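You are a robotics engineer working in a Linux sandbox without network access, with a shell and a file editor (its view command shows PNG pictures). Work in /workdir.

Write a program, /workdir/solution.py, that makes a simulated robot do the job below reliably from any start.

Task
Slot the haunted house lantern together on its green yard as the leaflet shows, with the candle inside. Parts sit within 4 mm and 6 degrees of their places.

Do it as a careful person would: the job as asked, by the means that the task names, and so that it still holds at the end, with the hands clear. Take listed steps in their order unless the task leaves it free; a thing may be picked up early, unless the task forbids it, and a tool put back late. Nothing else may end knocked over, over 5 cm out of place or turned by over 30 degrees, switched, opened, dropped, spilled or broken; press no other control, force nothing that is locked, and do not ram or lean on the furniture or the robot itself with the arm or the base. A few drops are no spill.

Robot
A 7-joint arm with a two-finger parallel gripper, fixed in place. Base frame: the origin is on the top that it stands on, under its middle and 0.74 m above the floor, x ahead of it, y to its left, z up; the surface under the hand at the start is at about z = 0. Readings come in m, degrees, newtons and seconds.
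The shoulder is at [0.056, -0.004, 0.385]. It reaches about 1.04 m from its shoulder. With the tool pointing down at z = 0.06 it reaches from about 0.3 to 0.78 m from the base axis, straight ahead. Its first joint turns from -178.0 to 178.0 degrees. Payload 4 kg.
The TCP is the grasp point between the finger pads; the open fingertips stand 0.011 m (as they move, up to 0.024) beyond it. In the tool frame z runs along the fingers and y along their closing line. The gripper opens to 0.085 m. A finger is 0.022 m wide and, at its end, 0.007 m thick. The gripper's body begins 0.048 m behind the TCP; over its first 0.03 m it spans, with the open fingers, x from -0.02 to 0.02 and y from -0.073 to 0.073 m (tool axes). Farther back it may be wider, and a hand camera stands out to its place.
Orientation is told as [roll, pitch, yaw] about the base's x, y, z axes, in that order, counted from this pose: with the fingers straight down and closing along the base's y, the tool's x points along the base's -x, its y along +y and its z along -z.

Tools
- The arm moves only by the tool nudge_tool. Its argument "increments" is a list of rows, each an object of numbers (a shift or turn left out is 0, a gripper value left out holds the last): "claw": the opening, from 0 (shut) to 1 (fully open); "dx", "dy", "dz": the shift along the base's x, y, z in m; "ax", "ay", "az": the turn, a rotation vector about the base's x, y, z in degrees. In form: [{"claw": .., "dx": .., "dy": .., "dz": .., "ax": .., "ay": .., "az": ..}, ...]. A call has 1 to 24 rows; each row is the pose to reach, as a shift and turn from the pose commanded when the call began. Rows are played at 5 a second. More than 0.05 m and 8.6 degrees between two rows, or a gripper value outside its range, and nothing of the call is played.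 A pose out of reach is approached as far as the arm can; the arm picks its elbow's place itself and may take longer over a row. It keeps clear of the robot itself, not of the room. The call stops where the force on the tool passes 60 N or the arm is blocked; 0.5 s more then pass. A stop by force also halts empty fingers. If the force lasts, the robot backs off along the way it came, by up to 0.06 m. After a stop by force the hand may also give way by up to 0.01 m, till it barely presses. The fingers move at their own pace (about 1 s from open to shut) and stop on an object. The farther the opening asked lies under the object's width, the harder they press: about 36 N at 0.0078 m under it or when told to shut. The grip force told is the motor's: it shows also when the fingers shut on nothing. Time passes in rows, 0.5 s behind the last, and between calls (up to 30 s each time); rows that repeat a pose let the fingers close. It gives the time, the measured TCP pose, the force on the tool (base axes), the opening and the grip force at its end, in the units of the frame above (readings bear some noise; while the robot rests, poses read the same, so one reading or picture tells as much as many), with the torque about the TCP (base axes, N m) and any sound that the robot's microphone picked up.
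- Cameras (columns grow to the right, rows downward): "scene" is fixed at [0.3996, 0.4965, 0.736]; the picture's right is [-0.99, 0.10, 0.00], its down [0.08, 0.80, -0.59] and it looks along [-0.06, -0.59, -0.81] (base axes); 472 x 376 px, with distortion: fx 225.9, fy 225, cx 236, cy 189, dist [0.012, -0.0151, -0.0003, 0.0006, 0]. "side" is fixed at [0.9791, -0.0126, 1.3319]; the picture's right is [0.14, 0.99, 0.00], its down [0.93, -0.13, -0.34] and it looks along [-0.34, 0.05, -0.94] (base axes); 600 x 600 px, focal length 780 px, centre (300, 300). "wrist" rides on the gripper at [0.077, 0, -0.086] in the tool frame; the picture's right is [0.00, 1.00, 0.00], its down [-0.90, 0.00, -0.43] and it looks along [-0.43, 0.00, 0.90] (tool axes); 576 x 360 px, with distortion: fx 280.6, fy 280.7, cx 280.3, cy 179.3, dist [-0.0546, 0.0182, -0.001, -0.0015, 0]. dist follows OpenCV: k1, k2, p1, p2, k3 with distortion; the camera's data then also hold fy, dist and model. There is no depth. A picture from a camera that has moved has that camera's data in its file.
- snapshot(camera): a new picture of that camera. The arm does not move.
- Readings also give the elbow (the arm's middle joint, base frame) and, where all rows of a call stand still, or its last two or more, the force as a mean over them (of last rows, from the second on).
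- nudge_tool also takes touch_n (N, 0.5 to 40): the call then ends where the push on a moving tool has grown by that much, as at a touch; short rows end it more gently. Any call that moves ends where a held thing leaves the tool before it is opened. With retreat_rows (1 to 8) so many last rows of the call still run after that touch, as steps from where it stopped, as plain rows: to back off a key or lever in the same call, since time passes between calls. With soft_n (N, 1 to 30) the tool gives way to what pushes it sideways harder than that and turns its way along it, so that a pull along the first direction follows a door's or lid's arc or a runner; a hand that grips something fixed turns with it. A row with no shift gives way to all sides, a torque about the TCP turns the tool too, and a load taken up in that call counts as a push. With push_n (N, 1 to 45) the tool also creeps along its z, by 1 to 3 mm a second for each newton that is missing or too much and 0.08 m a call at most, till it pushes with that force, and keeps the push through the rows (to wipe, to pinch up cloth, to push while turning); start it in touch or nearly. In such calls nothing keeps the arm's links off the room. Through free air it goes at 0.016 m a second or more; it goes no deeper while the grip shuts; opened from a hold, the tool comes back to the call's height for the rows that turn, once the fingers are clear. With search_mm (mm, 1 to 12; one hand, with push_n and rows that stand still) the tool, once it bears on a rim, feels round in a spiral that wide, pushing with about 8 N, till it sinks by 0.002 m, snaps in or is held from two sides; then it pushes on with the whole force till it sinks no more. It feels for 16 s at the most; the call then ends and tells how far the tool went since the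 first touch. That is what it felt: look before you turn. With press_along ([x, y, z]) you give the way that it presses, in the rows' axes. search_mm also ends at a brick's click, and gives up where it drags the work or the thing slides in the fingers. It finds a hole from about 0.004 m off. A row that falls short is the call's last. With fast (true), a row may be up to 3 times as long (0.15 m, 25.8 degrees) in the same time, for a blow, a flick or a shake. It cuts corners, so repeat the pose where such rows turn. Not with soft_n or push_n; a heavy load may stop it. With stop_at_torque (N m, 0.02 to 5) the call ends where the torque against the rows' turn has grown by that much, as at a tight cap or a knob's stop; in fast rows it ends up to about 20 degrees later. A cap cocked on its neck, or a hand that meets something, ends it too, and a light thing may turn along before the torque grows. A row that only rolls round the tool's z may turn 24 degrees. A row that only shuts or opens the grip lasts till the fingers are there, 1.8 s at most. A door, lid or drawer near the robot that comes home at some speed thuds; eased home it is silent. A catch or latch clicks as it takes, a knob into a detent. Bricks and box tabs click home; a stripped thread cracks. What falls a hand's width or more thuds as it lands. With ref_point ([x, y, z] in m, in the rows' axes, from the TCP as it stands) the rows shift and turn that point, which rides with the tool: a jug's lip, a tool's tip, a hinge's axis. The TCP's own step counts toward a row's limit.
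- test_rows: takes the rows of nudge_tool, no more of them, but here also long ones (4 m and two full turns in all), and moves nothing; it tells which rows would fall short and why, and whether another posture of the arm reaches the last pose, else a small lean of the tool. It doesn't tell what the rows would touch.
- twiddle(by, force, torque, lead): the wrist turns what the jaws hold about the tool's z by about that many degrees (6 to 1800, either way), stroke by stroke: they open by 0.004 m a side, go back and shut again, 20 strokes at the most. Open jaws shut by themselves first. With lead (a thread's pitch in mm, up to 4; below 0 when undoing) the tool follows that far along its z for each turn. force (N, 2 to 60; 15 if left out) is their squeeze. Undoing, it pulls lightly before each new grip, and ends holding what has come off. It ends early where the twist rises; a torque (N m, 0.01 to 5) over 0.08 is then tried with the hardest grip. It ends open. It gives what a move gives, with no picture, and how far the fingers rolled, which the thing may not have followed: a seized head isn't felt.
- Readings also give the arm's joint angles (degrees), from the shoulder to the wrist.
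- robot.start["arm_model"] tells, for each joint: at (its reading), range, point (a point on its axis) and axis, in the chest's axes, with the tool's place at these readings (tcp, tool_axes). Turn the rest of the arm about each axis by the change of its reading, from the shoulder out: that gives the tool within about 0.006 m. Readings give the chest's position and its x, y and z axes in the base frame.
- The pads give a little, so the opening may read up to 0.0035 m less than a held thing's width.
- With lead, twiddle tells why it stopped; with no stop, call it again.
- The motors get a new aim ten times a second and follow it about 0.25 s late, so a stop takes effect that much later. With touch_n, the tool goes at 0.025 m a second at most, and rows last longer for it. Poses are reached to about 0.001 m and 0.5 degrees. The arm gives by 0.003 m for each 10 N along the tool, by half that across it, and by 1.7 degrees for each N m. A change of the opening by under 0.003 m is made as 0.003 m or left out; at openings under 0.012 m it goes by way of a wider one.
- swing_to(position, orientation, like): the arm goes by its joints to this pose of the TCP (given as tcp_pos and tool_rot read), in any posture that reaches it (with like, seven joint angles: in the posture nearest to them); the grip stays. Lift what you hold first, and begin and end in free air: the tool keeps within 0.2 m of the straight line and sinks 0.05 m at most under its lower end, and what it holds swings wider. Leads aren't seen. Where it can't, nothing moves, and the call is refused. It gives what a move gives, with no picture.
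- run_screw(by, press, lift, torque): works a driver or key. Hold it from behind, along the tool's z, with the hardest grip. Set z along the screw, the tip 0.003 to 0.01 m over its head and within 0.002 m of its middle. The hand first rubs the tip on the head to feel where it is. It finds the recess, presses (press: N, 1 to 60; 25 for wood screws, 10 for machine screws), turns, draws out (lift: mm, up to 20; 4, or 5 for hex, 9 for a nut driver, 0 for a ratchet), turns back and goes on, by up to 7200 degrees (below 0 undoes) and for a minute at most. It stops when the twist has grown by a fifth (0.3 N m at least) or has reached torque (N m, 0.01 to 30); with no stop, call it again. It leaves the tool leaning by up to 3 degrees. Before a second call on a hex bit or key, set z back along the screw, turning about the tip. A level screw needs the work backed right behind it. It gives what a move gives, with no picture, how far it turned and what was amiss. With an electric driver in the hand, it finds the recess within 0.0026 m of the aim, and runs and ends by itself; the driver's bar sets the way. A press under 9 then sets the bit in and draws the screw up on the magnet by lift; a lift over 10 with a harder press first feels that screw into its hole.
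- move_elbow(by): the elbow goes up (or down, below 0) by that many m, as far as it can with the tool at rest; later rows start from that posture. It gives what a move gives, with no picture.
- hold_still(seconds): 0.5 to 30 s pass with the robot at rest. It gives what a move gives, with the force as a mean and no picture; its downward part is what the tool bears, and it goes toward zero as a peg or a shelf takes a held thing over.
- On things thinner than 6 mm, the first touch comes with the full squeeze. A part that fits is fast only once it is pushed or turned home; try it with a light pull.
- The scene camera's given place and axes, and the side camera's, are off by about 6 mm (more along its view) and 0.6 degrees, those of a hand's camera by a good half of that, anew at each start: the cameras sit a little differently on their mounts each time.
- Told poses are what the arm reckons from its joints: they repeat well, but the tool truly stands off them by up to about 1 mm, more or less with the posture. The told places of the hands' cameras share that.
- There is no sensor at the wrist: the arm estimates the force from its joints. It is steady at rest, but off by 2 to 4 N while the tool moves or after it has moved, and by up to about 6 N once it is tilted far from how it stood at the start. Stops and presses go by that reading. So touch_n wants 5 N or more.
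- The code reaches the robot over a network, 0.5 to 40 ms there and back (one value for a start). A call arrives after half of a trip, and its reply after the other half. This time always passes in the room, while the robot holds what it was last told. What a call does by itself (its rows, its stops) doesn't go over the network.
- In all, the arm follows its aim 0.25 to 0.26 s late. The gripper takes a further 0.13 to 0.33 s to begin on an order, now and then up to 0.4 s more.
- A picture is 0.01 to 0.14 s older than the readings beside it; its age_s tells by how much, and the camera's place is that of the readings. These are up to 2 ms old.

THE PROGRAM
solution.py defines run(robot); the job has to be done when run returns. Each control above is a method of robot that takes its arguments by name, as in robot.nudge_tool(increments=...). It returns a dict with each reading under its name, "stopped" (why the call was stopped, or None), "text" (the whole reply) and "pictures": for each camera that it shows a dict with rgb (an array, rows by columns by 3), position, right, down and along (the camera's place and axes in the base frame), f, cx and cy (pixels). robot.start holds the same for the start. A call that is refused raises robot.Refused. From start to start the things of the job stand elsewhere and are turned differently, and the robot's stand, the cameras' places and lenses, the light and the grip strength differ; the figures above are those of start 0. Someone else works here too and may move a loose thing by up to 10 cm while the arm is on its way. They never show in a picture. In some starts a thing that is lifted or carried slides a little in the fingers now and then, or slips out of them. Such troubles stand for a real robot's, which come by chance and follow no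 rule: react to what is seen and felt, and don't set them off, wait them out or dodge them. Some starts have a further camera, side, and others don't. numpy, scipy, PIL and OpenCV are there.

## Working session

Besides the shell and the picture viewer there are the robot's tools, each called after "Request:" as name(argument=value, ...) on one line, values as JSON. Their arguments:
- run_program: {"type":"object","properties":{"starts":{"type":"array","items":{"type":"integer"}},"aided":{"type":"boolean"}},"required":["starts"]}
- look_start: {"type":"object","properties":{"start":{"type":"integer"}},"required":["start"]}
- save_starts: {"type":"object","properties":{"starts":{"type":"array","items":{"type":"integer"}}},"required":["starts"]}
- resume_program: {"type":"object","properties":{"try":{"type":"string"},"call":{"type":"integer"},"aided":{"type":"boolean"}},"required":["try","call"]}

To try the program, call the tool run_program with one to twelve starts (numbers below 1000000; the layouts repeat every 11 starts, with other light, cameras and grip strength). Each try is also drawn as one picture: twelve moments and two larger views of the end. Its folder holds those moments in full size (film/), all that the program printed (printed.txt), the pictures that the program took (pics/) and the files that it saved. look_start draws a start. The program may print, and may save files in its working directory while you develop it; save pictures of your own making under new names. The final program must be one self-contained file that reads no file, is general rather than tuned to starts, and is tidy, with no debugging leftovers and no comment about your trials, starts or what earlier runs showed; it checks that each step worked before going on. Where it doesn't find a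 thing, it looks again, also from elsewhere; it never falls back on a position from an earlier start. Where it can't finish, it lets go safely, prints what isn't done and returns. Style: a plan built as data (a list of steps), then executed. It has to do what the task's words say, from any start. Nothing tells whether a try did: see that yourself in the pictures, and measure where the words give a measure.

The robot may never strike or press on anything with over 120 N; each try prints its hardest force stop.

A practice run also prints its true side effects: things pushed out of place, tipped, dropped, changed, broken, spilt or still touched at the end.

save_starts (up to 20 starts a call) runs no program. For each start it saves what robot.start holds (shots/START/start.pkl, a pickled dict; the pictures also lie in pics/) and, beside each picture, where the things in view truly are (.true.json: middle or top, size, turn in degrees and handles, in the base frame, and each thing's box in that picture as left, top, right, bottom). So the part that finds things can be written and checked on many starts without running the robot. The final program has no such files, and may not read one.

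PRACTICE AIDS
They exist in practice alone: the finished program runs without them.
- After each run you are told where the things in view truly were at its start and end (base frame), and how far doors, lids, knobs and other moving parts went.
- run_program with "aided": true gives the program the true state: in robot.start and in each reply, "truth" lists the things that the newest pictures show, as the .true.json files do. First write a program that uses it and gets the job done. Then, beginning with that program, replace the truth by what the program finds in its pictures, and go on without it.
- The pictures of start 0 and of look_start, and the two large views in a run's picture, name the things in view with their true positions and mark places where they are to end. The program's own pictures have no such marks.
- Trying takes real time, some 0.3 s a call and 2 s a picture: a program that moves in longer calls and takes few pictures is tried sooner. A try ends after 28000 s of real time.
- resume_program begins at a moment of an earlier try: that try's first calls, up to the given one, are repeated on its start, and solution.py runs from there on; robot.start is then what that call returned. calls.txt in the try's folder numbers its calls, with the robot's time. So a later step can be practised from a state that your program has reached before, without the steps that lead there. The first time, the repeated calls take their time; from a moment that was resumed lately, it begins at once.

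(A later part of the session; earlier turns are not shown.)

```bash
cd /workdir; cat src/p4_arm.py src/p5_room.py
```

```text
# ---------------------------------------------------------------- the arm

FULL_OPENING = 85.0
ROW_SHIFT, ROW_TURN, ROWS = 35.0, 6.0, 20


class Trouble(Exception):
    """Something did not go as planned; the step is begun again from what can be seen."""


def tool_pose(reply):
    pose = at(*1000 * np.asarray(reply["tcp_pos"]))
    pose[:3, :3] = Rotation.from_euler("xyz", reply["tool_rot"], degrees=True).as_matrix()
    return pose @ DOWN


def raised(pose, height):
    return at(z=height) @ pose


def gap(pose, other):
    """The shift and the turn, in the base's axes, that lead from one pose to the other."""
    return other[:3, 3] - pose[:3, 3], twist_of(other @ inv(pose))[3:]


def blend(pose, other, share):
    shift, turn = gap(pose, other)
    mixed = turned(*share * turn) @ pose
    mixed[:3, 3] = pose[:3, 3] + share * shift
    return mixed


def line_of(poses, stride=ROW_SHIFT):
    """Poses a row apart that lead from the first one through the others."""
    rows = []
    for pose, other in zip(poses, poses[1:]):
        shift, turn = gap(pose, other)
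        count = int(np.ceil(max(norm(shift) / stride, norm(turn) / ROW_TURN) - 1e-3))
        rows += [blend(pose, other, (i + 1) / count) for i in range(count)]
    return rows or [poses[-1]]


class Reach:
    """What the arm can reach with its elbow up."""

    def __init__(self, start):
        model = start["arm_model"]
        points = 1000 * np.array(model["point"] + [model["tcp"]])
        self.shoulder = 1000 * np.asarray(start["chest position"]) + (*points[0, :2], points[1, 2])
        self.upper, self.fore, self.hand = (norm(points[i + 2] - points[i]) for i in (1, 3, 5))
        self.near, self.far = 0.36 * (self.upper + self.fore), 0.98 * (self.upper + self.fore)

    def wrist(self, pose):
        return pose[:3, 3] - self.hand * pose[:3, 2] - self.shoulder

    def joints(self, pose):
        wrist = self.wrist(pose)
        span, bearing = np.clip(norm(wrist), self.near, self.far), np.arctan2(wrist[1], wrist[0])
        lift = np.arccos((self.upper ** 2 + span ** 2 - self.fore ** 2) / (2 * self.upper * span))
        shoulder = np.arctan2(norm(wrist[:2]), wrist[2]) - lift
        elbow = np.arccos((span ** 2 - self.upper ** 2 - self.fore ** 2) / (2 * self.upper * self.fore))
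        forearm = np.r_[np.sin(shoulder + elbow) * unit(wrist[:2]), np.cos(shoulder + elbow)]
        joints = np.degrees([bearing, shoulder, 0, elbow, 0, np.arccos(np.clip(forearm @ pose[:3, 2], -1, 1))])
        return np.r_[joints, wrapped(heading(pose) - joints[0] - 180)]

    def slack(self, pose):
        """About how many millimetres the pose lies within reach."""
        span, joints = norm(self.wrist(pose)), self.joints(pose)
        return min(span - self.near, self.far - span, 3 * (112 - joints[5]), 3 * (163 - abs(joints[6])))

    def pulled_in(self, pose):
        wrist = self.wrist(pose)
        radius = np.sqrt(max(np.clip(norm(wrist), self.near, self.far) ** 2 - wrist[2] ** 2, 0))
        return at(*(radius * unit(wrist[:2]) - wrist[:2])) @ pose

    def way(self, start, goal):
        """Poses from start to goal, turning the way round that the last joint allows."""
        yaws = [joints[0] + joints[6] + 180 for joints in map(self.joints, (start, goal))]
        tilts = [inv(at(*pose[:3, 3], yaw)) @ pose for yaw, pose in zip(yaws, (start, goal))]
        shift = goal[:3, 3] - start[:3, 3]
        count = int(max(norm(shift[:2]) / 30, np.hypot(yaws[1] - yaws[0], norm(gap(*tilts)[1])) / 5.8)) + 1
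        return [at(*start[:3, 3] + share * shift, yaws[0] + share * (yaws[1] - yaws[0])) @ blend(*tilts, share)
                for share in np.linspace(0, 1, count + 1)]


class Arm:
    """Moves the arm and keeps its latest readings. What the fingers hold rides on the body named hand."""

    def __init__(self, robot):
        self.robot, self.reach, self.hand = robot, Reach(robot.start), Body("hand", None)
        self.note(robot.start)
        self.aim = self.tool

    def note(self, reply):
        self.reply, self.hand.pose = reply, tool_pose(reply)
        self.opening = 1000 * reply["gripper_width"]

    @property
    def tool(self):
        return self.hand.pose

    def play(self, poses, opening=None, **options):
        """Goes through the poses, a row each, and tells whether it got to the end without a stop."""
        claw = {} if opening is None else {"claw": float(np.clip(opening / FULL_OPENING, 0, 1))}
        for first in range(0, len(poses), ROWS):
            batch = poses[first:first + ROWS]
            steps = [np.r_[shift / 1000, turn] for shift, turn in (gap(self.aim, pose) for pose in batch)]
            rows = [dict(zip(("dx", "dy", "dz", "ax", "ay", "az"), step.tolist()), **claw) for step in steps]
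            self.note(self.robot.nudge_tool(increments=rows, **options))
            shift, turn = gap(self.tool, batch[-1])
            if self.reply["stopped"] or norm(shift) > 8 or norm(turn) > 3:
                self.aim = self.tool
                return False
            self.aim = blend(batch[-1], self.tool, 1.0 if "push_n" in options else 0.2)
        return True

    def glide(self, *goals, stride=ROW_SHIFT, **options):
        return self.play(line_of([self.aim, *goals], stride) + [goals[-1]], **options)

    def grip(self, opening):
        self.play([self.aim], opening)

    def swing(self, goal):
        """Goes by the joints, into the posture with the elbow up."""
        angles = Rotation.from_matrix((goal @ inv(DOWN))[:3, :3]).as_euler("xyz", degrees=True)
        try:
            self.note(self.robot.swing_to(position=(goal[:3, 3] / 1000).tolist(), orientation=angles.tolist(),
                                          like=self.reach.joints(goal).tolist()))
        except self.robot.Refused:
            return False
        self.aim = self.tool
        return not self.reply["stopped"]

    @property
    def contorted(self):
        joints = self.reply["joint angles"]
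        return abs(joints[2]) > 45 or abs(joints[6] + joints[4] - self.reach.joints(self.tool)[6]) > 100


# ---------------------------------------------------------------- what is known of the room

CEILING = 290.0     # where nothing has been seen, things may stand this high
ON_LEVEL = np.array([20, 20, 0.02, 0.005, 0.005, 10])


def hand_points(opening):
    return np.vstack([hand_shape(int(round(opening))).skin, CAMERA_HOUSING.skin])


class Skyline:
    """How high things stand over each place of the table."""
    CELL, HALF = 10.0, 120

    def __init__(self, bodies):
        self.seen = np.zeros((2 * self.HALF + 1,) * 2, np.float32)
        for body in bodies:
            points = carry(body.pose, body.shape.skin)
            np.maximum.at(self.seen, self.cells(points), points[:, 2])
        away = cv2.distanceTransform((self.seen == 0).astype(np.uint8), cv2.DIST_L2, 5)
        self.unseen = CEILING * ramp(away, 45 / self.CELL, 135 / self.CELL)
        self.heights = np.maximum(cv2.dilate(self.seen, np.ones((5, 5), np.uint8)) + 18, self.unseen)

    def cells(self, points):
        return tuple(np.clip(np.round(points[:, :2] / self.CELL).astype(int) + self.HALF, 0, 2 * self.HALF).T)

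    def lift(self, points, heights=None):
        """How far the points have to be raised to pass over everything."""
        return float(np.max((self.heights if heights is None else heights)[self.cells(points)] - points[:, 2]))


def clearance(points, bodies, enough=20.0):
    """The least distance from the points to the bodies and the table."""
    least = min(enough, points[:, 2].min())
    for body in bodies:
        local = carry(inv(body.pose), points)
        local = local[((local > body.shape.box[0] - least) & (local < body.shape.box[1] + least)).all(1)
                      if least > 0 else ((local > body.shape.box[0]) & (local < body.shape.box[1])).all(1)]
        if len(local):
            least = min(least, float(body.shape.distance(local).min()))
    return least


class Room:
    """Finds things with the cameras and takes the hand about among them."""

    def __init__(self, arm):
        self.arm, self.bodies, self.held = arm, [], None
        self.mount = Body("mount", None, inv(arm.tool) @ told_pose(arm.robot.start["pictures"]["wrist"]))
        self.doubt = 16.0     # how far the hand camera may stand from where it is taken to be
        self.fixed_cameras = [name for name in arm.robot.start["pictures"] if name != "wrist"]

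    def others(self, body):
        return [other for other in self.bodies if other is not body]

    def skyline(self):
        return Skyline(self.others(self.held))

    def load(self):
        """Points all over the hand and what it holds, in the tool frame."""
        held = [carry(self.held.local, self.held.shape.skin)] if self.held else []
        return np.vstack([hand_points(self.arm.opening)] + held)

    def travel(self, goal):
        """Goes up, over everything and down to the goal."""
        skyline, load = self.skyline(), self.load()
        way = self.arm.reach.way(self.arm.aim, goal)
        needs = np.array([pose[2, 3] + max(skyline.lift(carry(pose, load)), 0) for pose in way])
        needs = np.max([needs, np.r_[needs[1:], 0], np.r_[0, needs[:-1]]], 0)
        heights = np.minimum(np.maximum.accumulate(needs), np.maximum.accumulate(needs[::-1])[::-1])
        way = [self.arm.reach.pulled_in(raised(pose, height - pose[2, 3])) for pose, height in zip(way, heights)]
        if not self.arm.glide(*way, goal):
            raise Trouble("the arm was stopped on its way")

    def look(self):
        picture = self.arm.robot.snapshot(camera="wrist")["pictures"]["wrist"]
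        return View(picture, self.mount, self.arm.tool, self.arm.opening)

    def look_from_afar(self):
        return [View(self.arm.robot.snapshot(camera=name)["pictures"][name]) for name in self.fixed_cameras]

    def vantage(self, point, distance, yaw=None, lean=10):
        """A free pose from which the hand camera looks at the point, with about that yaw and lean."""
        skyline, load, options = self.skyline(), self.load()[::5], []
        yaw = heading(self.arm.tool) if yaw is None else yaw
        for turn, tilt in itertools.product(range(-180, 180, 30), range(-40, 41, 10)):
            pose = at(yaw=yaw + turn) @ turned(0, tilt, 0) @ DOWN
            pose = at(*point - carry(pose @ self.mount.pose, distance * unit(np.array([0, -0.2, 1])))) @ pose
            lift = max(skyline.lift(carry(pose, load)), 0)
            pulled = self.arm.reach.pulled_in(raised(pose, lift))
            if self.arm.reach.slack(pulled) > -1:
                options.append((abs(turn) / 60 + abs(tilt - lean) / 15 + norm(gap(pose, pulled)[0]) / 30, pulled))
        if not options:
            raise Trouble("no pose within reach looks at that place")
        return min(options, key=lambda option: option[0])[1]

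    def look_at(self, point, distance, **wishes):
        self.travel(self.vantage(np.asarray(point), distance, **wishes))
        return self.look()

    def backing(self, view, body):
        return view.support(riders(body, self.bodies), self.bodies)

    def recognise(self, view, body, radius=130):
        """Fits a body on its level to the view, where it was or else nearby; tells whether it is there."""
        def fitted(pose, spans):
            body.pose = pose
            align(view, body, self.bodies, np.add(spans, (0, 0, self.doubt, 0, 0, 0)))
            refine([view], body, self.bodies, ON_LEVEL + self.doubt * np.array([0, 0, 1, 0.05, 0.05, 0]))
            return self.backing(view, body), body.pose

        before = body.pose
        score, pose = fitted(before, (4, 4, 0, 0, 0, 1.5))
        if score < 0.6:
            body.pose = before
            guesses = sweep([view], body, self.bodies, before[:2, 3], radius, 4)
            score, pose = max([(score, pose)] + [fitted(guess, (6, 6, 0, 0, 0, 4)) for _, guess in guesses],
                              key=lambda fit: fit[0])
        body.pose = pose if score > 0.45 else before
        return score > 0.45

    def hunt(self, body, spots):
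        """Looks the table over from one spot after another until a close look confirms the body."""
        family = riders(body, self.bodies)
        views = self.look_from_afar()
        for spot in spots:
            self.bodies = [other for other in self.bodies if other not in family]
            views.append(self.look_at(np.r_[spot, 0], 480))
            for _, guess in sweep(views[-1:] * 2 + views, body, family, (350, 0), 750, 10, count=2):
                body.pose = guess
                self.bodies = [other for other in self.bodies if other not in family]
                view = self.look_at(guess[:3, 3], 380)
                self.bodies += family
                if self.recognise(view, body):
                    return
        raise Trouble(f"the {body.name} is not to be seen")

    def calibrate(self, yard):
        """Finds the hand camera's true place on the hand from pictures of the yard from several sides."""
        views = []
        first = min(heading(yard.pose) + np.array([90, 270]),
                    key=lambda yaw: abs(wrapped(yaw - self.arm.reach.joints(self.arm.tool)[0] - 90)))
        for turn, aside, lean, distance in ((0, 90, 10, 330), (0, -90, -10, 260), (90, 0, -20, 250),
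                                            (180, -90, 30, 300), (180, 90, 0, 260)):
            views.append(self.look_at(carry(yard.pose, (aside, 0, 0)), distance, yaw=first + turn, lean=lean))
            yard.pose = at(*yard.pose[:2, 3], YARD_TOP, heading(yard.pose))
            refine(views, yard, self.bodies, (20, 20, 0.3, 0.005, 0.005, 10), mount=self.mount,
                   reaches=(10, 6, 4, 2.5, 1.5))
        if min(self.backing(view, yard) for view in views) > 0.6:
            self.doubt = 0.0
        return not self.doubt
```

```bash
cd /workdir; cat src/p6_job.py dev/tail.py dev/lib.py
```

```text
# ---------------------------------------------------------------- the job

# grip: the tool's pose in the part's frame; turn: how far the part is turned from the leaflet's way round
Hold = namedtuple("Hold", "grip turn")
IN_FINGERS = (2.0, 0.4, 3.0, 0.2, 3.0, 0.2)


def turns_of(name):
    """The turns about its upright that leave a part of that kind looking the same."""
    return range(0, 360, 30 if name == "candle" else 180)


class Job:
    def __init__(self, robot):
        self.arm = Arm(robot)
        self.room = Room(self.arm)
        self.yard = Body("yard", YARD, at(z=YARD_TOP))
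        self.parts, self.placed = [], {}

    def survey(self):
        arm, room = self.arm, self.room
        arm.glide(raised(arm.aim, max(CEILING + 40 - arm.tool[2, 3], 0)))
        bearing = arm.reach.joints(arm.tool)[0]
        arm.swing(at(*arm.tool[:3, 3], bearing + 40) @ DOWN)
        around = [carry(at(yaw=bearing + turn), (480, 0, 0))[:2] for turn in (0, 35, -35, 70, -70)]
        room.bodies.append(self.yard)
        for _ in range(3):
            room.hunt(self.yard, around)
            if room.calibrate(self.yard):
                break
        for name, shape in BOARDS.items():
            board = Body(name, shape, at(z=BOARD_TOP))
            parts = [Body(kind, KINDS[kind].shape, at(x, y, 0 if tab else KINDS[kind].sink), board)
                     for kind, x, y, tab in PACKING[name]]
            room.bodies += [board] + parts
            beside = [carry(self.yard.pose, (x, 0, 0))[:2] for x in ((-200, 200) if not self.parts else (200, -200))]
            room.hunt(board, beside + around)
            self.parts += parts

    def support_of(self, step):
        return self.yard if step.onto == "yard" else next(p for p in self.placed.values() if p.name == step.onto)

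    def place_of(self, step, turn):
        return self.support_of(step).pose @ at(step.x, step.y, step.z, step.yaw + turn)

    def cost_at(self, pose, opening, obstacles, skyline):
        """How awkward it is to come straight down to that pose with the hand."""
        slack = min(self.arm.reach.slack(raised(pose, height)) for height in (0, 125))
        if slack < 0:
            return 1000 - slack
        points = hand_points(opening)
        free = min(clearance(carry(raised(pose, height), points), obstacles, 8) + height / 10 for height in (0, 20, 50))
        unseen = max(skyline.lift(carry(pose, points), skyline.unseen), 0)
        return 0.05 * max(25 - slack, 0) + max(8 - free, 0) ** 2 + unseen / 20 + abs(self.arm.reach.joints(pose)[6]) / 300

    def choose_hold(self, part, step):
        kind, skyline, others, options = KINDS[part.name], self.room.skyline(), self.room.others(part), []
        for lean in (0, 10, -10, 20, -20, 30, -30, 40, -40):
            if options and min(options, key=lambda option: option[0])[0] < abs(lean) / 8:
                break
            grip = at(z=kind.grip) @ turned(0, lean, 0) @ DOWN @ at(z=19 - fingertip(kind.width))
            turns = turns_of(part.name)
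            take = {t: self.cost_at(part.pose @ at(yaw=t) @ grip, kind.width + 28, self.room.bodies, skyline) for t in turns}
            put = {t: self.cost_at(self.place_of(step, t) @ grip, kind.width + 14, others, skyline) for t in turns}
            for first, second in itertools.product(turns, turns):
                rolls = [self.arm.reach.joints(pose @ grip)[6] for pose in (part.pose @ at(yaw=first), self.place_of(step, second))]
                cost = take[first] + put[second] + abs(lean) / 8 + abs(rolls[0] - rolls[1]) / 150
                options.append((cost, Hold(at(yaw=first) @ grip, second - first)))
        cost, hold = min(options, key=lambda option: option[0])
        if cost > 60:
            raise Trouble("no hold was found that fits both places")
        return hold

    def sight(self, part):
        """Looks whether the part is where it was, and follows it or what it stands on if not."""
        view, room = self.room.look(), self.room
        if not room.recognise(view, part.parent):
            raise Trouble("the board is not where it was")
        before = part.pose
        if not KINDS[part.name].flat and not room.recognise(view, part):
            raise Trouble("the part is not where it was")
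        if part.name == "candle":
            part.pose = at(*part.pose[:3, 3], heading(before))
        return view

    def fetch(self, part, step):
        arm, room, kind = self.arm, self.room, KINDS[part.name]
        above = part.shape.box[1, 2] - kind.grip + 45
        arm.grip(kind.width + 28)
        for _ in range(4):
            hold, before = self.choose_hold(part, step), part.pose
            room.travel(raised(part.pose @ hold.grip, above))
            self.sight(part)
            if norm(gap(before, part.pose)[0]) > 8:
                continue
            goal = part.pose @ hold.grip
            if arm.glide(raised(goal, above), goal, stride=5, touch_n=9):
                break
            arm.glide(raised(arm.aim, above))
        else:
            raise Trouble("the hand did not get to the part")
        arm.grip(0)
        if abs(arm.opening - kind.width) > 3:
            raise Trouble("the fingers did not shut on the part")
        part.ride(arm.hand)
        room.held = part
        self.centre_in_fingers(part)
        room.look()
        if not arm.glide(raised(arm.aim, kind.sink + 8), stride=6):
            raise Trouble("the part did not come out")
        return hold

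    @staticmethod
    def centre_in_fingers(part):
        """The pads turn a part flat against themselves and take it to their middle."""
        across = part.local[:3, 1] if part.name != "candle" else np.cross(part.local[:3, 2], np.cross((0, 1, 0), part.local[:3, 2]))
        turn = np.degrees(np.cross(across, (0, np.sign(across[1]), 0)))
        pads = carry(part.local, (0, 0, KINDS[part.name].grip))
        part.local = at(pads[0], 0, pads[2]) @ turned(*turn) @ at(*-pads) @ part.local

    def sight_held(self, part, step):
        """Measures the part in the fingers and what it goes onto, in one picture."""
        room, view = self.room, self.room.look()
        if abs(self.arm.opening - KINDS[part.name].width) > 3:
            raise Trouble("the part has left the fingers")
        if not room.recognise(view, self.yard):
            raise Trouble("the yard is not where it was")
        return view

    def side_step(self, part, place):
        """The small shift that keeps the part clear of its neighbours on the way down."""
        sink, others = KINDS[part.name].sink, self.room.others(part)

        def room_for(shift):
            return clearance(carry(raised(place @ shift, sink + 8), part.shape.skin), others, 4)
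        return max((at(x, y) for x, y in ((0, 0), (4, 0), (-4, 0), (0, 4), (0, -4))), key=room_for)

    def seat(self, part, step, hold):
        arm, room, kind = self.arm, self.room, KINDS[part.name]

        def goal(shift=np.eye(4)):
            return self.place_of(step, hold.turn) @ shift @ inv(part.local)

        for _ in range(4):
            before = goal()
            shift = self.side_step(part, self.place_of(step, hold.turn))
            lift = room.skyline().lift(carry(goal(shift) @ part.local, part.shape.skin))
            room.travel(raised(goal(shift), lift))
            self.sight_held(part, step)
            if norm(gap(before, goal())[0]) < 10:
                break
        if not arm.glide(raised(goal(shift), lift), raised(goal(shift), kind.sink + 7), stride=5, touch_n=9):
            raise Trouble("the part met something on its way down")
        for dx, dy in ((0, 0), (2, 0), (-2, 0), (0, 1.5), (0, -1.5), (4, 0), (-4, 0)):
            self.sight_held(part, step)
            aim = goal(at(dx, dy))
            arm.glide(raised(aim, kind.sink + 5))
            arm.glide(raised(aim, -5), stride=3, touch_n=12)
            if part.name == "candle" and arm.tool[2, 3] - aim[2, 3] > 4:
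                arm.play([arm.aim] * 3, push_n=10, search_mm=4, press_along=[0, 0, -1])
            if arm.tool[2, 3] - aim[2, 3] < 4:
                break
            arm.glide(raised(arm.tool, 7))
        else:
            raise Trouble("the part does not go in")
        arm.aim = arm.tool
        arm.grip(kind.width + 14)
        room.held, part.parent = None, self.support_of(step)
        part.pose = self.place_of(step, hold.turn)
        self.placed[step] = part
        arm.glide(raised(arm.aim, part.shape.box[1, 2] - kind.grip + 45), stride=15)

    def do(self, step):
        place = self.place_of(step, 0)[:3, 3]
        part = min((p for p in self.parts if p.name == step.kind and p not in self.placed.values()),
                   key=lambda p: norm(p.pose[:3, 3] - place))
        self.seat(part, step, self.fetch(part, step))


def run(robot):
    job = Job(robot)
    job.survey()
    for step in PLAN:
        try:
            job.do(step)
        except Trouble as trouble:
            print("TROUBLE", step, trouble)
            job.arm.grip(40)
            if job.room.held:
                job.room.bodies.remove(job.room.held)
                job.parts.remove(job.room.held)
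            job.room.held = None
            job.arm.glide(raised(job.arm.aim, 60))
            job.room.look_at(job.arm.tool[:3, 3] * (1, 1, 0), 350)
            job.room.look_from_afar()
        except StopIteration:
            pass
    job.room.look_at(job.yard.pose[:3, 3], 350)


# ================= development logging =================
import pickle as _pk, time as _tm, traceback as _tb
np.set_printoptions(suppress=True, linewidth=220, precision=2)
_G = {'n': 0, 'truth': {}, 'job': None, 'log': []}


def _tw(p): return np.round(np.r_[p[:3, 3], heading(p)], 1)


class _Recorder:
    def __init__(self, robot):
        self._r, self.start, self.Refused = robot, robot.start, robot.Refused
        self._f = open('record.pkl', 'wb') if not getattr(robot, 'replay', False) else None
        self._keep('start', {}, robot.start)

    def _keep(self, name, kw, reply):
        job = _G['job']
        state = None
        if job is not None and name == 'snapshot':
            every = list(job.room.bodies)
            state = dict(mount=job.room.mount.pose, tool=job.arm.tool, opening=job.arm.opening,
                         bodies=[(b.name, b.pose, b.parent.name if b.parent else None) for b in every])
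        if self._f:
            slim = reply
            if isinstance(reply, dict) and reply.get('pictures'):
                slim = dict(reply, pictures={c: {k: v for k, v in p.items() if k != 'rgb'} for c, p in reply['pictures'].items()})
            _pk.dump((name, kw, slim, state), self._f); self._f.flush()
        if isinstance(reply, dict) and 'truth' in reply:
            _G['truth'] = reply['truth']

    def __getattr__(self, name):
        def call(**kw):
            _G['n'] += 1
            try:
                reply = getattr(self._r, name)(**kw)
            except self.Refused as e:
                print(f"  [{_G['n']}] {name} REFUSED {e}")
                self._keep(name, kw, ('refused', str(e)))
                raise
            self._keep(name, kw, reply)
            if name != 'snapshot':
                opts = {k: v for k, v in kw.items() if k not in ('increments', 'like', 'position', 'orientation')}
                std = ('clock', 'tcp_pos', 'tool_rot', 'contact_force', 'wrist_torque', 'gripper_', 'joint', 'elbow', 'chest', 'stopped', 'mean force')
                extra = [l for l in reply['text'].split('\n') if l and not l.startswith(std)]
                print(f"  [{_G['n']}] {name[:5]} {len(kw.get('increments', []))} {opts or ''} t={reply['clock']:.0f} p={np.round(1000 * np.array(reply['tcp_pos']), 1)} r={reply['tool_rot']} F={reply['contact_force']} w={1000 * reply['gripper_width']:.1f} q={np.round(reply['joint angles']).astype(int)}",
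                      ('STOP ' + reply['stopped'][:110]) if reply['stopped'] else '', ' / '.join(extra)[:300])
            else:
                print(f"  [{_G['n']}] snapshot {kw['camera']}")
            return reply
        return call


def _wrap(cls, name, after):
    inner = getattr(cls, name)

    def outer(self, *a, **k):
        t = _tm.process_time()
        try:
            out = inner(self, *a, **k)
        except Trouble as e:
            print(f'{name} raises {e}')
            raise
        try:
            after(self, out, round(_tm.process_time() - t, 1), *a, **k)
        except Exception:
            _tb.print_exc()
        return out
    setattr(cls, name, outer)


_TN = {'bat': 'rooftop bat', 'fence': 'picket fence', 'tree': 'bare tree', 'candle': 'battery candle', 'roof': 'tower roof',
       'yard': 'lantern yard', 'parts board': 'lantern parts board', 'fittings board': 'lantern fittings board'}


def _true(body):
    mid = carry(body.pose, body.shape.box.mean(0))
    c = [t for t in _G['truth'] if t['name'] == _TN.get(body.name, body.name)]
    if not c:
        return ''
    t = min(c, key=lambda t: norm(1000 * np.array(t['centre']) - mid))
    return f"TRUE-est {np.round(body.pose[:3, :3].T @ (1000 * np.array(t['centre']) - mid), 1)} yaw {wrapped(t['yaw'] - heading(body.pose), 180):.1f} tilt {t.get('tilt')}"


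_wrap(Room, 'recognise', lambda s, o, t, v, b, **k: print(f'recognise {b.name} {o} {_tw(b.pose)} back={s.backing(v, b):.2f} {_true(b)} cpu={t}'))
_wrap(Room, 'calibrate', lambda s, o, t, y: print(f'calibrate {o} mount {twist_of(s.mount.pose)} yard {twist_of(y.pose)} {_true(y)}'))
_wrap(Job, 'choose_hold', lambda s, o, t, p, st: print(f'== {st.kind} {st.x},{st.y} hold {twist_of(o.grip @ DOWN)} turn {o.turn} cpu={t}'))
_wrap(Job, 'fetch', lambda s, o, t, p, st: _G.update(local=p.local))
_wrap(Job, 'sight_held', lambda s, v, t, p, st: print(f"held {p.name} shift {twist_of(inv(_G['local']) @ p.local)} back={v.support([p], s.room.bodies, 0.3):.2f} {_true(p)}"))
_init = Job.__init__
def _new_init(self, robot):
    _init(self, robot); _G['job'] = self
Job.__init__ = _new_init
_run = run


def run(robot):
    r = _Recorder(robot)
    try:
        _run(r)
    finally:
        if r._f: r._f.close()
    print('\n' * 1500 + 'end')
import glob,pickle,sys,os,json,time
for _f in sorted(glob.glob('/workdir/src/p*.py')): exec(compile(open(_f).read(),_f,'exec'))
np.set_printoptions(suppress=True,linewidth=200,precision=2)
def load(pat): return [pickle.load(open(f,'rb')) for f in sorted(glob.glob(pat))]
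def toolof(a):
    T=np.eye(4); T[:3,:3]=Rotation.from_euler('xyz',a['tool_rot'],degrees=True).as_matrix(); T=T@DOWN; T[:3,3]=1000*np.array(a['tcp_pos']); return T
def mkview(s,mount): return View(s['pic'],mount,toolof(s['arm']),1000*s['arm']['gripper_width'])
def draw(view,group,bodies,k=3,crop=None,fingers=1.5,gamma=0.7):
    im=cv2.resize(np.clip((np.maximum(view.rgb,0)/200)**gamma*255,0,255).astype(np.uint8),None,fx=k,fy=k,interpolation=cv2.INTER_CUBIC)
    L=view.outline(group,bodies,fingers)
    if len(L.points):
        o,s=view.measure(L.pixels,L.normals,1.5)
        for p,oo,ss in zip(L.pixels,o,s):
            c=(0,255,255) if ss>0.25 and abs(oo)<0.5 else (255,255,0) if ss>0.25 and abs(oo)<1.1 else (255,0,0)
            q=(p+0.5)*k-0.5; cv2.circle(im,(int(round(q[0])),int(round(q[1]))),1,c,-1)
    if crop: im=im[crop[1]*k:crop[3]*k,crop[0]*k:crop[2]*k]
    return im
def save(n,im): cv2.imwrite('/workdir/v/'+n+'.png',im[...,::-1])
def tile(ims,n):
    h=max(i.shape[0] for i in ims); w=max(i.shape[1] for i in ims)
    ims=[np.pad(i,((0,h-i.shape[0]),(0,w-i.shape[1]),(0,0))) for i in ims]
    while len(ims)%n: ims.append(ims[0]*0)
    return np.vstack([np.hstack(ims[i:i+n]) for i in range(0,len(ims),n)])
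TN={'rooftop bat':'bat','picket fence':'fence','bare tree':'tree','battery candle':'candle','tower roof':'roof','lantern yard':'yard','lantern parts board':'parts board','lantern fittings board':'fittings board'}
def truth_of(n):
    d={}
    for f in glob.glob(f'/workdir/shots/{n}/pics/*.true.json'):
        for t in json.load(open(f))['things']: d[(t['name'],tuple(t['centre']))]=t
    return list(d.values())
def true_bodies(things):
    out=[]
    for t in things:
        n=TN.get(t['name'],t['name']); c=1000*np.array(t['centre'])
        if n=='yard': out.append(Body(n,YARD,at(c[0],c[1],22,t['yaw'])))
        if n in BOARDS:
            b=Body(n,BOARDS[n],at(c[0],c[1],20,t['yaw'])); out.append(b)
            for k,x,y,tab in PACKING[n]: out.append(Body(k,KINDS[k].shape,at(x,y,0 if tab else KINDS[k].sink),b))
    return out
import re
def picture(run,n,cam='wrist'):
    d=json.load(open(f'/workdir/runs/{run}/pics/{n:03d}_{cam}.json')); d=d.get('camera',d) if isinstance(d.get('camera'),dict) else d
    d['rgb']=cv2.imread(f'/workdir/runs/{run}/pics/{n:03d}_{cam}.png')[...,::-1].copy(); return d
def parse(run):
    """call number -> last arm reading before it"""
    out={}; last=None
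    for l in open(f'/workdir/runs/{run}/printed.txt'):
        m=re.match(r'\s+\[(\d+)\] (\w+)',l)
        if not m: continue
        g=re.search(r'p=\[(.*?)\] r=\[(.*?)\].* w=([\d.]+)',l)
        if g: last=dict(tcp_pos=np.array(g[1].split(),float)/1000,tool_rot=[float(x) for x in g[2].split(',')],gripper_width=float(g[3])/1000)
        if m[2]=='snapshot' and 'wrist' in l: out[int(m[1])]=last
    return out
def wrist_pics(run):
    """list of (call number, picture, reading)"""
    A=parse(run); ns=sorted(int(os.path.basename(f)[:3]) for f in glob.glob(f'/workdir/runs/{run}/pics/*_wrist.png'))[1:]
    return [(c,picture(run,n),A[c]) for c,n in zip(sorted(A),ns)]
```

```bash
cd /workdir; ls runs/008_start9; for r in runs/008_start*; do echo "== $r"; grep -E "TROUBLE|raises|False|REFUSED" $r/printed.txt | cut -c1-220; done; echo; for r in runs/008_start*; do echo "== $r"; grep -E "^held" $r/printed.txt | sed 's/shift.*back/back/' | awk '{print}' | python3 -c "
import sys,re
for l in sys.stdin:
    m=re.search(r'\[(.*?)\] yaw (\S+) tilt (\S+)',l)
    if not m: print('   no truth',l.strip()); continue
    v=[float(x) for x in m[1].split()]
    if max(abs(x) for x in v)>1.8 or (m[3]!='None' and abs(float(m[3]))>1.5): print('  ',l.strip())
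"; done
```

```text
calls.txt
film
film.png
pics
printed.txt
solution.py
== runs/008_start10
== runs/008_start11
== runs/008_start12
TROUBLE Step(number=10, kind='fence', onto='yard', x=-70, y=-78, z=0, yaw=0, needs=()) the part does not go in
== runs/008_start13
== runs/008_start14
== runs/008_start5
== runs/008_start6
== runs/008_start7
== runs/008_start8
== runs/008_start9
recognise fittings board False [723.5 215.9  20.   44.9] back=0.44 TRUE-est [ 0.4 -0.2 -0. ] yaw 0.1 tilt 0 cpu=2.9
fetch raises the board is not where it was
TROUBLE Step(number=2, kind='candle', onto='yard', x=0, y=35, z=0, yaw=0, needs=()) the board is not where it was

== runs/008_start10
   held roof back=0.16 TRUE-est [-0.1 -0.3 -3.1] yaw 0.8 tilt 1
   held roof back=0.16 TRUE-est [-0.5 -0.1 -3.7] yaw 0.8 tilt 1
   held roof back=0.12 TRUE-est [ 0.3 -0.7 -3.7] yaw 0.8 tilt 1
   held roof back=0.05 TRUE-est [ 0.5  0.4 -3.2] yaw 0.2 tilt 1
   held gravestone back=0.03 TRUE-est [ 0.1 -0.2 -2.8] yaw 0.1 tilt 0
== runs/008_start11
   held fence back=0.21 TRUE-est [2.2 0.2 0.7] yaw -0.4 tilt 0
   held fence back=0.21 TRUE-est [2.6 0.  0.7] yaw -0.4 tilt 0
   held fence back=0.71 TRUE-est [ 1.9  0.3 -0.3] yaw -0.3 tilt 0
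   held fence back=0.65 TRUE-est [1.9 0.3 0.3] yaw -0.3 tilt 0
== runs/008_start12
   held tree back=0.32 TRUE-est [ 0.8  0.1 -3.5] yaw 0.1 tilt 1
   held tree back=0.36 TRUE-est [ 0.5  0.1 -3.3] yaw -0.0 tilt 1
   held fence back=0.49 TRUE-est [-0.   0.2 -7.7] yaw -0.2 tilt 0
   held fence back=0.49 TRUE-est [ 0.6  0.3 -6.7] yaw -0.2 tilt 0
   held fence back=0.43 TRUE-est [ 0.4  0.6 -7.5] yaw -0.2 tilt 0
   held fence back=0.49 TRUE-est [ 0.5 -0.3 -7.7] yaw -0.2 tilt 1
   held fence back=0.43 TRUE-est [-0.1  0.4 -7.1] yaw -0.2 tilt 0
   held fence back=0.43 TRUE-est [ 0.6 -0.2 -7.2] yaw -0.4 tilt 0
   held fence back=0.43 TRUE-est [ 0.7  0.2 -6.7] yaw 0.0 tilt 0
   held fence back=0.43 TRUE-est [ 0.  -0.3 -7.5] yaw -0.0 tilt 0
== runs/008_start13
== runs/008_start14
== runs/008_start5
== runs/008_start6
   held fence back=0.08 TRUE-est [2.3 0.  0.4] yaw -0.4 tilt 0
   held fence back=0.13 TRUE-est [ 2.  -0.2  0.5] yaw -0.4 tilt 0
== runs/008_start7
== runs/008_start8
   held fence back=0.30 TRUE-est [ 2.1  0.1 -0.1] yaw -0.2 tilt 0
   held fence back=0.30 TRUE-est [ 2.4 -0.3  0.3] yaw -0.2 tilt 0
   held fence back=0.30 TRUE-est [ 2.  -0.2  0.4] yaw -0.1 tilt 0
== runs/008_start9
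   held fence back=0.21 TRUE-est [2.2 0.  0.6] yaw -0.3 tilt 0
   held fence back=0.21 TRUE-est [ 1.9 -0.6  0.3] yaw -0.3 tilt 0
```

```bash
cd /workdir; ls runs/003_start1 runs/004_start1 runs/005_start1| head -40; find . -name "record.pkl"; ls pics | head; grep -n "pickle\|open(" dev/base.py dev/ex2.py dev/ex3.py | head; echo; grep -E "^held|^==" runs/008_start12/printed.txt | cut -c1-140; 
```

```text
runs/003_start1:
calls.txt
film
film.png
pics
printed.txt
snap_000_yard.pkl
snap_001_yard.pkl
snap_002_yard.pkl
snap_003_yard.pkl
snap_004_yard.pkl
snap_005_yard.pkl
snap_006_yard.pkl
snap_007_yard.pkl
snap_008_parts.pkl
snap_009_parts.pkl
snap_010_parts.pkl
snap_011_parts.pkl
snap_012_parts.pkl
snap_013_parts.pkl
snap_014_parts.pkl
snap_015_fittings.pkl
snap_016_fittings.pkl
snap_017_fittings.pkl
snap_018_fittings.pkl
solution.py
start.pkl

runs/004_start1:
calls.txt
film
film.png
pics
printed.txt
snap_000_round_over.pkl
snap_001_round_at.pkl
snap_002_round_shut.pkl
snap_003_round_held.pkl
snap_004_round_back.pkl
snap_005_door_over.pkl
dev/base.py:1:import numpy as np, pickle, time
dev/base.py:41:        pickle.dump(d,open(f'snap_{s.n:03d}_{name}.pkl','wb')); s.n+=1

== candle 0,35 hold [  0.    -0.    24.61   0.    -0.   150.  ] turn 0 cpu=4.1
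held candle shift [-0. -0.  0. -0. -0. -0.] back=0.67 TRUE-est [ 1.  -0.8 -0.6] yaw 0.2 tilt 0
held candle shift [-0. -0.  0. -0. -0. -0.] back=0.61 TRUE-est [ 0.7 -0.3 -0. ] yaw -0.4 tilt 0
== round-window wall 0,71 hold [  0.86  -0.    79.87  15.69  -0.   179.32] turn 0 cpu=0.2
held round-window wall shift [0. 0. 0. 0. 0. 0.] back=0.91 TRUE-est [-0.1 -0.1  0.3] yaw -0.3 tilt 0
held round-window wall shift [0. 0. 0. 0. 0. 0.] back=0.93 TRUE-est [ 0.  -0.5 -0.6] yaw -0.3 tilt 0
== narrow wall -45,35 hold [ -2.47   0.    79.28   0.   -30.     0.  ] turn 0 cpu=0.4
held narrow wall shift [ 0.  0.  0. -0.  0.  0.] back=0.78 TRUE-est [ 0.2 -0.4 -0.2] yaw -0.1 tilt 0
held narrow wall shift [ 0.  0.  0. -0.  0.  0.] back=0.84 TRUE-est [ 0.7 -0.6 -0.3] yaw 0.0 tilt 0
== narrow wall 45,35 hold [ -0.86   0.    79.87 -15.69   0.   179.32] turn -180 cpu=0.2
held narrow wall shift [ 0. -0.  0.  0. -0. -0.] back=0.76 TRUE-est [ 0.6  0.7 -0.4] yaw -0.3 tilt 0
held narrow wall shift [ 0. -0.  0.  0. -0. -0.] back=0.77 TRUE-est [0.5 0.4 0.7] yaw -0.3 tilt 0
== door wall 0,-1 hold [  0.    -0.    79.95   0.    -0.   180.  ] turn 0 cpu=0.1
held door wall shift [-0.  0.  0. -0.  0.  0.] back=0.69 TRUE-est [-0.2 -0.3  0.1] yaw -0.0 tilt 0
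held door wall shift [-0.  0.  0. -0.  0.  0.] back=0.68 TRUE-est [-0.2 -0.2 -0.3] yaw -0.0 tilt 0
== roof 0,35 hold [  0.    -0.    67.36   0.    -0.   180.  ] turn 0 cpu=0.2
held roof shift [-0. -0.  0.  0.  0. -0.] back=0.74 TRUE-est [0.4 0.1 0.1] yaw 0.2 tilt 0
held roof shift [-0. -0.  0.  0.  0. -0.] back=0.77 TRUE-est [-0.   0.1  0.4] yaw -0.2 tilt 0
== bat 0,0 hold [  0.    -0.    34.95   0.    -0.   180.  ] turn 0 cpu=0.1
held bat shift [ 0.  0. -0.  0.  0.  0.] back=0.61 TRUE-est [0.6 0.  0.1] yaw -0.2 tilt 0
held bat shift [ 0.  0. -0.  0.  0.  0.] back=0.62 TRUE-est [-0.4  0.2 -0.3] yaw -0.2 tilt 0
== tree 92,40 hold [ -2.47   0.    89.28 -46.59   0.   173.87] turn -180 cpu=0.5
held tree shift [ 0. -0. -0.  0.  0.  0.] back=0.32 TRUE-est [ 0.8  0.1 -3.5] yaw 0.1 tilt 1
held tree shift [ 0. -0. -0.  0.  0.  0.] back=0.36 TRUE-est [ 0.5  0.1 -3.3] yaw -0.0 tilt 1
== gravestone -94,50 hold [ -0.86   0.    34.87   0.   -10.     0.  ] turn 0 cpu=0.3
held gravestone shift [-0. -0.  0.  0.  0.  0.] back=0.15 TRUE-est [0.7 0.3 0.1] yaw -0.3 tilt 0
held gravestone shift [-0. -0.  0.  0.  0.  0.] back=0.15 TRUE-est [ 0.6  0.6 -0.6] yaw 0.2 tilt 0
== gravestone -88,-15 hold [ -0.86   0.    34.87   0.   -10.     0.  ] turn 0 cpu=0.2
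held gravestone shift [ 0. -0. -0. -0.  0.  0.] back=0.96 TRUE-est [ 0.   0.1 -0.1] yaw -0.3 tilt 0
held gravestone shift [ 0. -0. -0. -0.  0.  0.] back=0.96 TRUE-est [-0.6 -0.2 -0.3] yaw 0.2 tilt 0
== fence -70,-78 hold [  0.    -0.    32.95   0.    -0.   180.  ] turn 0 cpu=0.1
held fence shift [ 0.  0.  0.  0.  0. -0.] back=0.49 TRUE-est [-0.   0.2 -7.7] yaw -0.2 tilt 0
held fence shift [ 0.  0.  0.  0.  0. -0.] back=0.49 TRUE-est [ 0.6  0.3 -6.7] yaw -0.2 tilt 0
held fence shift [ 0.  0.  0.  0.  0. -0.] back=0.43 TRUE-est [ 0.4  0.6 -7.5] yaw -0.2 tilt 0
held fence shift [ 0.  0.  0.  0.  0. -0.] back=0.49 TRUE-est [ 0.5 -0.3 -7.7] yaw -0.2 tilt 1
held fence shift [ 0.  0.  0.  0.  0. -0.] back=0.43 TRUE-est [-0.1  0.4 -7.1] yaw -0.2 tilt 0
held fence shift [ 0.  0.  0.  0.  0. -0.] back=0.43 TRUE-est [ 0.6 -0.2 -7.2] yaw -0.4 tilt 0
held fence shift [ 0.  0.  0.  0.  0. -0.] back=0.43 TRUE-est [ 0.7  0.2 -6.7] yaw 0.0 tilt 0
held fence shift [ 0.  0.  0.  0.  0. -0.] back=0.43 TRUE-est [ 0.  -0.3 -7.5] yaw -0.0 tilt 0
== fence 70,-78 hold [  0.    -0.    32.95   0.    -0.   180.  ] turn 0 cpu=0.1
held fence shift [-0. -0.  0. -0. -0. -0.] back=0.82 TRUE-est [ 1.1  0.1 -0.3] yaw 0.5 tilt 0
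held fence shift [-0. -0.  0. -0. -0. -0.] back=0.79 TRUE-est [ 0.6  0.1 -0.2] yaw 0.3 tilt 0
```

```bash
cd /workdir; grep -E "^held|^==" runs/008_start10/printed.txt | cut -c1-140 | head -30; grep -E "^held|^==" runs/008_start13/printed.txt | cut -c1-140 | tail -12; grep -n "^recognise" runs/008_start9/printed.txt | head -12 | cut -c1-150
```

```text
== candle 0,35 hold [  0.    -0.    24.61   0.    -0.   150.  ] turn 0 cpu=4.0
held candle shift [-0.  0.  0.  0.  0.  0.] back=0.11 TRUE-est [-0.6 -0.2 -0.3] yaw -0.4 tilt 0
held candle shift [-0.  0.  0.  0.  0.  0.] back=0.15 TRUE-est [-0.3 -0.5 -0.5] yaw 0.6 tilt 0
== round-window wall 0,71 hold [  1.69  -0.    79.65  31.26  -0.   177.27] turn 0 cpu=0.3
held round-window wall shift [ 0. -0.  0.  0. -0. -0.] back=0.32 TRUE-est [-1.2  0.3  0. ] yaw -0.2 tilt 1
held round-window wall shift [ 0. -0.  0.  0. -0. -0.] back=0.29 TRUE-est [-1.3 -0.1  0.2] yaw 0.3 tilt 1
== narrow wall -45,35 hold [ -0.86   0.    79.87   0.   -10.     0.  ] turn 0 cpu=0.2
held narrow wall shift [ 0. -0.  0. -0. -0. -0.] back=0.36 TRUE-est [ 0.1  0.7 -0.2] yaw 0.3 tilt 0
held narrow wall shift [ 0. -0.  0. -0. -0. -0.] back=0.15 TRUE-est [-0.   1.  -0.7] yaw -0.1 tilt 0
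== narrow wall 45,35 hold [  0.    -0.    79.95   0.    -0.   180.  ] turn -180 cpu=0.2
held narrow wall shift [-0. -0.  0. -0.  0.  0.] back=0.20 TRUE-est [ 0.4 -0.8  0.2] yaw -0.3 tilt 0
held narrow wall shift [-0. -0.  0. -0.  0.  0.] back=0.19 TRUE-est [ 0.1 -0.4  0.1] yaw -0.3 tilt 0
== door wall 0,-1 hold [  0.    -0.    79.95   0.    -0.   180.  ] turn 0 cpu=0.1
held door wall shift [ 0.  0.  0. -0. -0.  0.] back=0.15 TRUE-est [-0.6 -0.3 -0.6] yaw -0.2 tilt 0
held door wall shift [ 0.  0.  0. -0. -0.  0.] back=0.10 TRUE-est [-1.5 -0.5 -0.8] yaw -0.2 tilt 0
== roof 0,35 hold [  0.    -0.    67.36   0.    -0.   180.  ] turn 0 cpu=0.1
held roof shift [0. 0. 0. 0. 0. 0.] back=0.16 TRUE-est [-0.1 -0.3 -3.1] yaw 0.8 tilt 1
held roof shift [0. 0. 0. 0. 0. 0.] back=0.16 TRUE-est [-0.5 -0.1 -3.7] yaw 0.8 tilt 1
held roof shift [0. 0. 0. 0. 0. 0.] back=0.12 TRUE-est [ 0.3 -0.7 -3.7] yaw 0.8 tilt 1
held roof shift [0. 0. 0. 0. 0. 0.] back=0.05 TRUE-est [ 0.5  0.4 -3.2] yaw 0.2 tilt 1
== bat 0,0 hold [  0.    -0.    34.95   0.    -0.   180.  ] turn 0 cpu=0.1
held bat shift [ 0.  0.  0.  0.  0. -0.] back=0.03 TRUE-est [-0.7 -0.5 -0. ] yaw -0.4 tilt 0
held bat shift [ 0.  0.  0.  0.  0. -0.] back=0.03 TRUE-est [-0.6 -0.4 -0. ] yaw -0.4 tilt 0
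== tree 92,40 hold [ -0.86   0.    89.87   0.   -10.     0.  ] turn 180 cpu=0.4
held tree shift [ 0. -0.  0. -0. -0. -0.] back=0.41 TRUE-est [1.3 0.3 0.3] yaw -0.1 tilt 0
held tree shift [ 0. -0.  0. -0. -0. -0.] back=0.37 TRUE-est [0.5 0.2 0.2] yaw -0.1 tilt 0
== gravestone -94,50 hold [-0.    0.   34.95  0.   -0.    0.  ] turn 0 cpu=0.5
held gravestone shift [ 0.  0.  0.  0.  0. -0.] back=0.26 TRUE-est [-0.9 -0.2 -0.3] yaw -0.3 tilt 0
held gravestone shift [ 0.  0.  0.  0.  0. -0.] back=0.28 TRUE-est [-0.6 -0.1 -0.3] yaw 0.1 tilt 0
== gravestone -88,-15 hold [ -0.86   0.    34.87   0.   -10.     0.  ] turn 0 cpu=0.3
held gravestone shift [ 0.  0.  0.  0. -0. -0.] back=0.97 TRUE-est [ 0.   0.9 -0.8] yaw -0.0 tilt 0
== gravestone -88,-15 hold [ -1.69   0.    34.65 -31.26   0.   177.27] turn 0 cpu=0.4
held gravestone shift [-0. -0.  0.  0. -0. -0.] back=1.00 TRUE-est [0.2 0.1 0.2] yaw 0.7 tilt 0
held gravestone shift [-0. -0.  0.  0. -0. -0.] back=1.00 TRUE-est [ 0.5 -0.3  0.2] yaw 0.7 tilt 0
== fence -70,-78 hold [  0.    -0.    32.95   0.    -0.   180.  ] turn 0 cpu=0.1
held fence shift [ 0.  0.  0.  0. -0.  0.] back=0.77 TRUE-est [0.1 0.3 0.7] yaw -0.0 tilt 0
held fence shift [ 0.  0.  0.  0. -0.  0.] back=0.83 TRUE-est [-0.4  0.2  0.5] yaw -0.0 tilt 0
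== fence 70,-78 hold [  0.    -0.    32.95   0.    -0.   180.  ] turn 0 cpu=0.1
held fence shift [ 0. -0.  0. -0. -0. -0.] back=0.44 TRUE-est [ 1.1 -0.1  0.1] yaw -0.4 tilt 0
held fence shift [ 0. -0.  0. -0. -0. -0.] back=0.38 TRUE-est [ 1.4  0.1 -0. ] yaw 0.0 tilt 0
held fence shift [ 0. -0.  0. -0. -0. -0.] back=0.32 TRUE-est [ 0.7  0.5 -0.5] yaw 0.0 tilt 0
held fence shift [ 0. -0.  0. -0. -0. -0.] back=0.60 TRUE-est [ 0.8 -0.3 -0. ] yaw 0.0 tilt 0
9:recognise yard True [528.6  33.3  30.   44.1] back=1.00 TRUE-est [ 1.4  3.7 -8. ] yaw -0.1 tilt 0 cpu=0.4
27:recognise parts board True [ 337.2 -184.    20.    48.4] back=0.86 TRUE-est [ 0.5 -0.6 -0. ] yaw -0.4 tilt 0 cpu=0.4
34:recognise fittings board True [723.5 215.9  20.   44.9] back=0.85 TRUE-est [ 0.4 -0.2 -0. ] yaw 0.1 tilt 0 cpu=0.5
39:recognise fittings board False [723.5 215.9  20.   44.9] back=0.44 TRUE-est [ 0.4 -0.2 -0. ] yaw 0.1 tilt 0 cpu=2.9
52:recognise parts board True [ 338.1 -184.1   20.    48.4] back=0.81 TRUE-est [-0.   0.1 -0. ] yaw -0.4 tilt 0 cpu=0.4
59:recognise yard True [527.2  36.3  22.3  44.3] back=1.00 TRUE-est [ 0.3  0.7 -0.3] yaw -0.3 tilt 0 cpu=0.3
63:recognise yard True [527.5  36.5  22.3  44.3] back=1.00 TRUE-est [ 0.   0.7 -0.3] yaw -0.3 tilt 0 cpu=0.3
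74:recognise parts board True [ 338.  -183.9   20.    48.3] back=0.77 TRUE-est [-0.1 -0.1 -0. ] yaw -0.3 tilt 0 cpu=0.3
81:recognise yard True [526.8  36.2  22.3  44.4] back=0.99 TRUE-est [ 0.7  0.4 -0.3] yaw -0.4 tilt 0 cpu=0.3
86:recognise yard True [527.   36.2  22.3  44.4] back=0.99 TRUE-est [ 0.5  0.6 -0.3] yaw -0.4 tilt 0 cpu=0.3
96:recognise fittings board True [723.8 215.5  20.   44.9] back=0.75 TRUE-est [ 0.5  0.2 -0. ] yaw 0.1 tilt 0 cpu=0.5
103:recognise yard True [527.1  36.1  22.3  44.4] back=0.84 TRUE-est [ 0.6  0.7 -0.3] yaw -0.4 tilt 0 cpu=0.4
```

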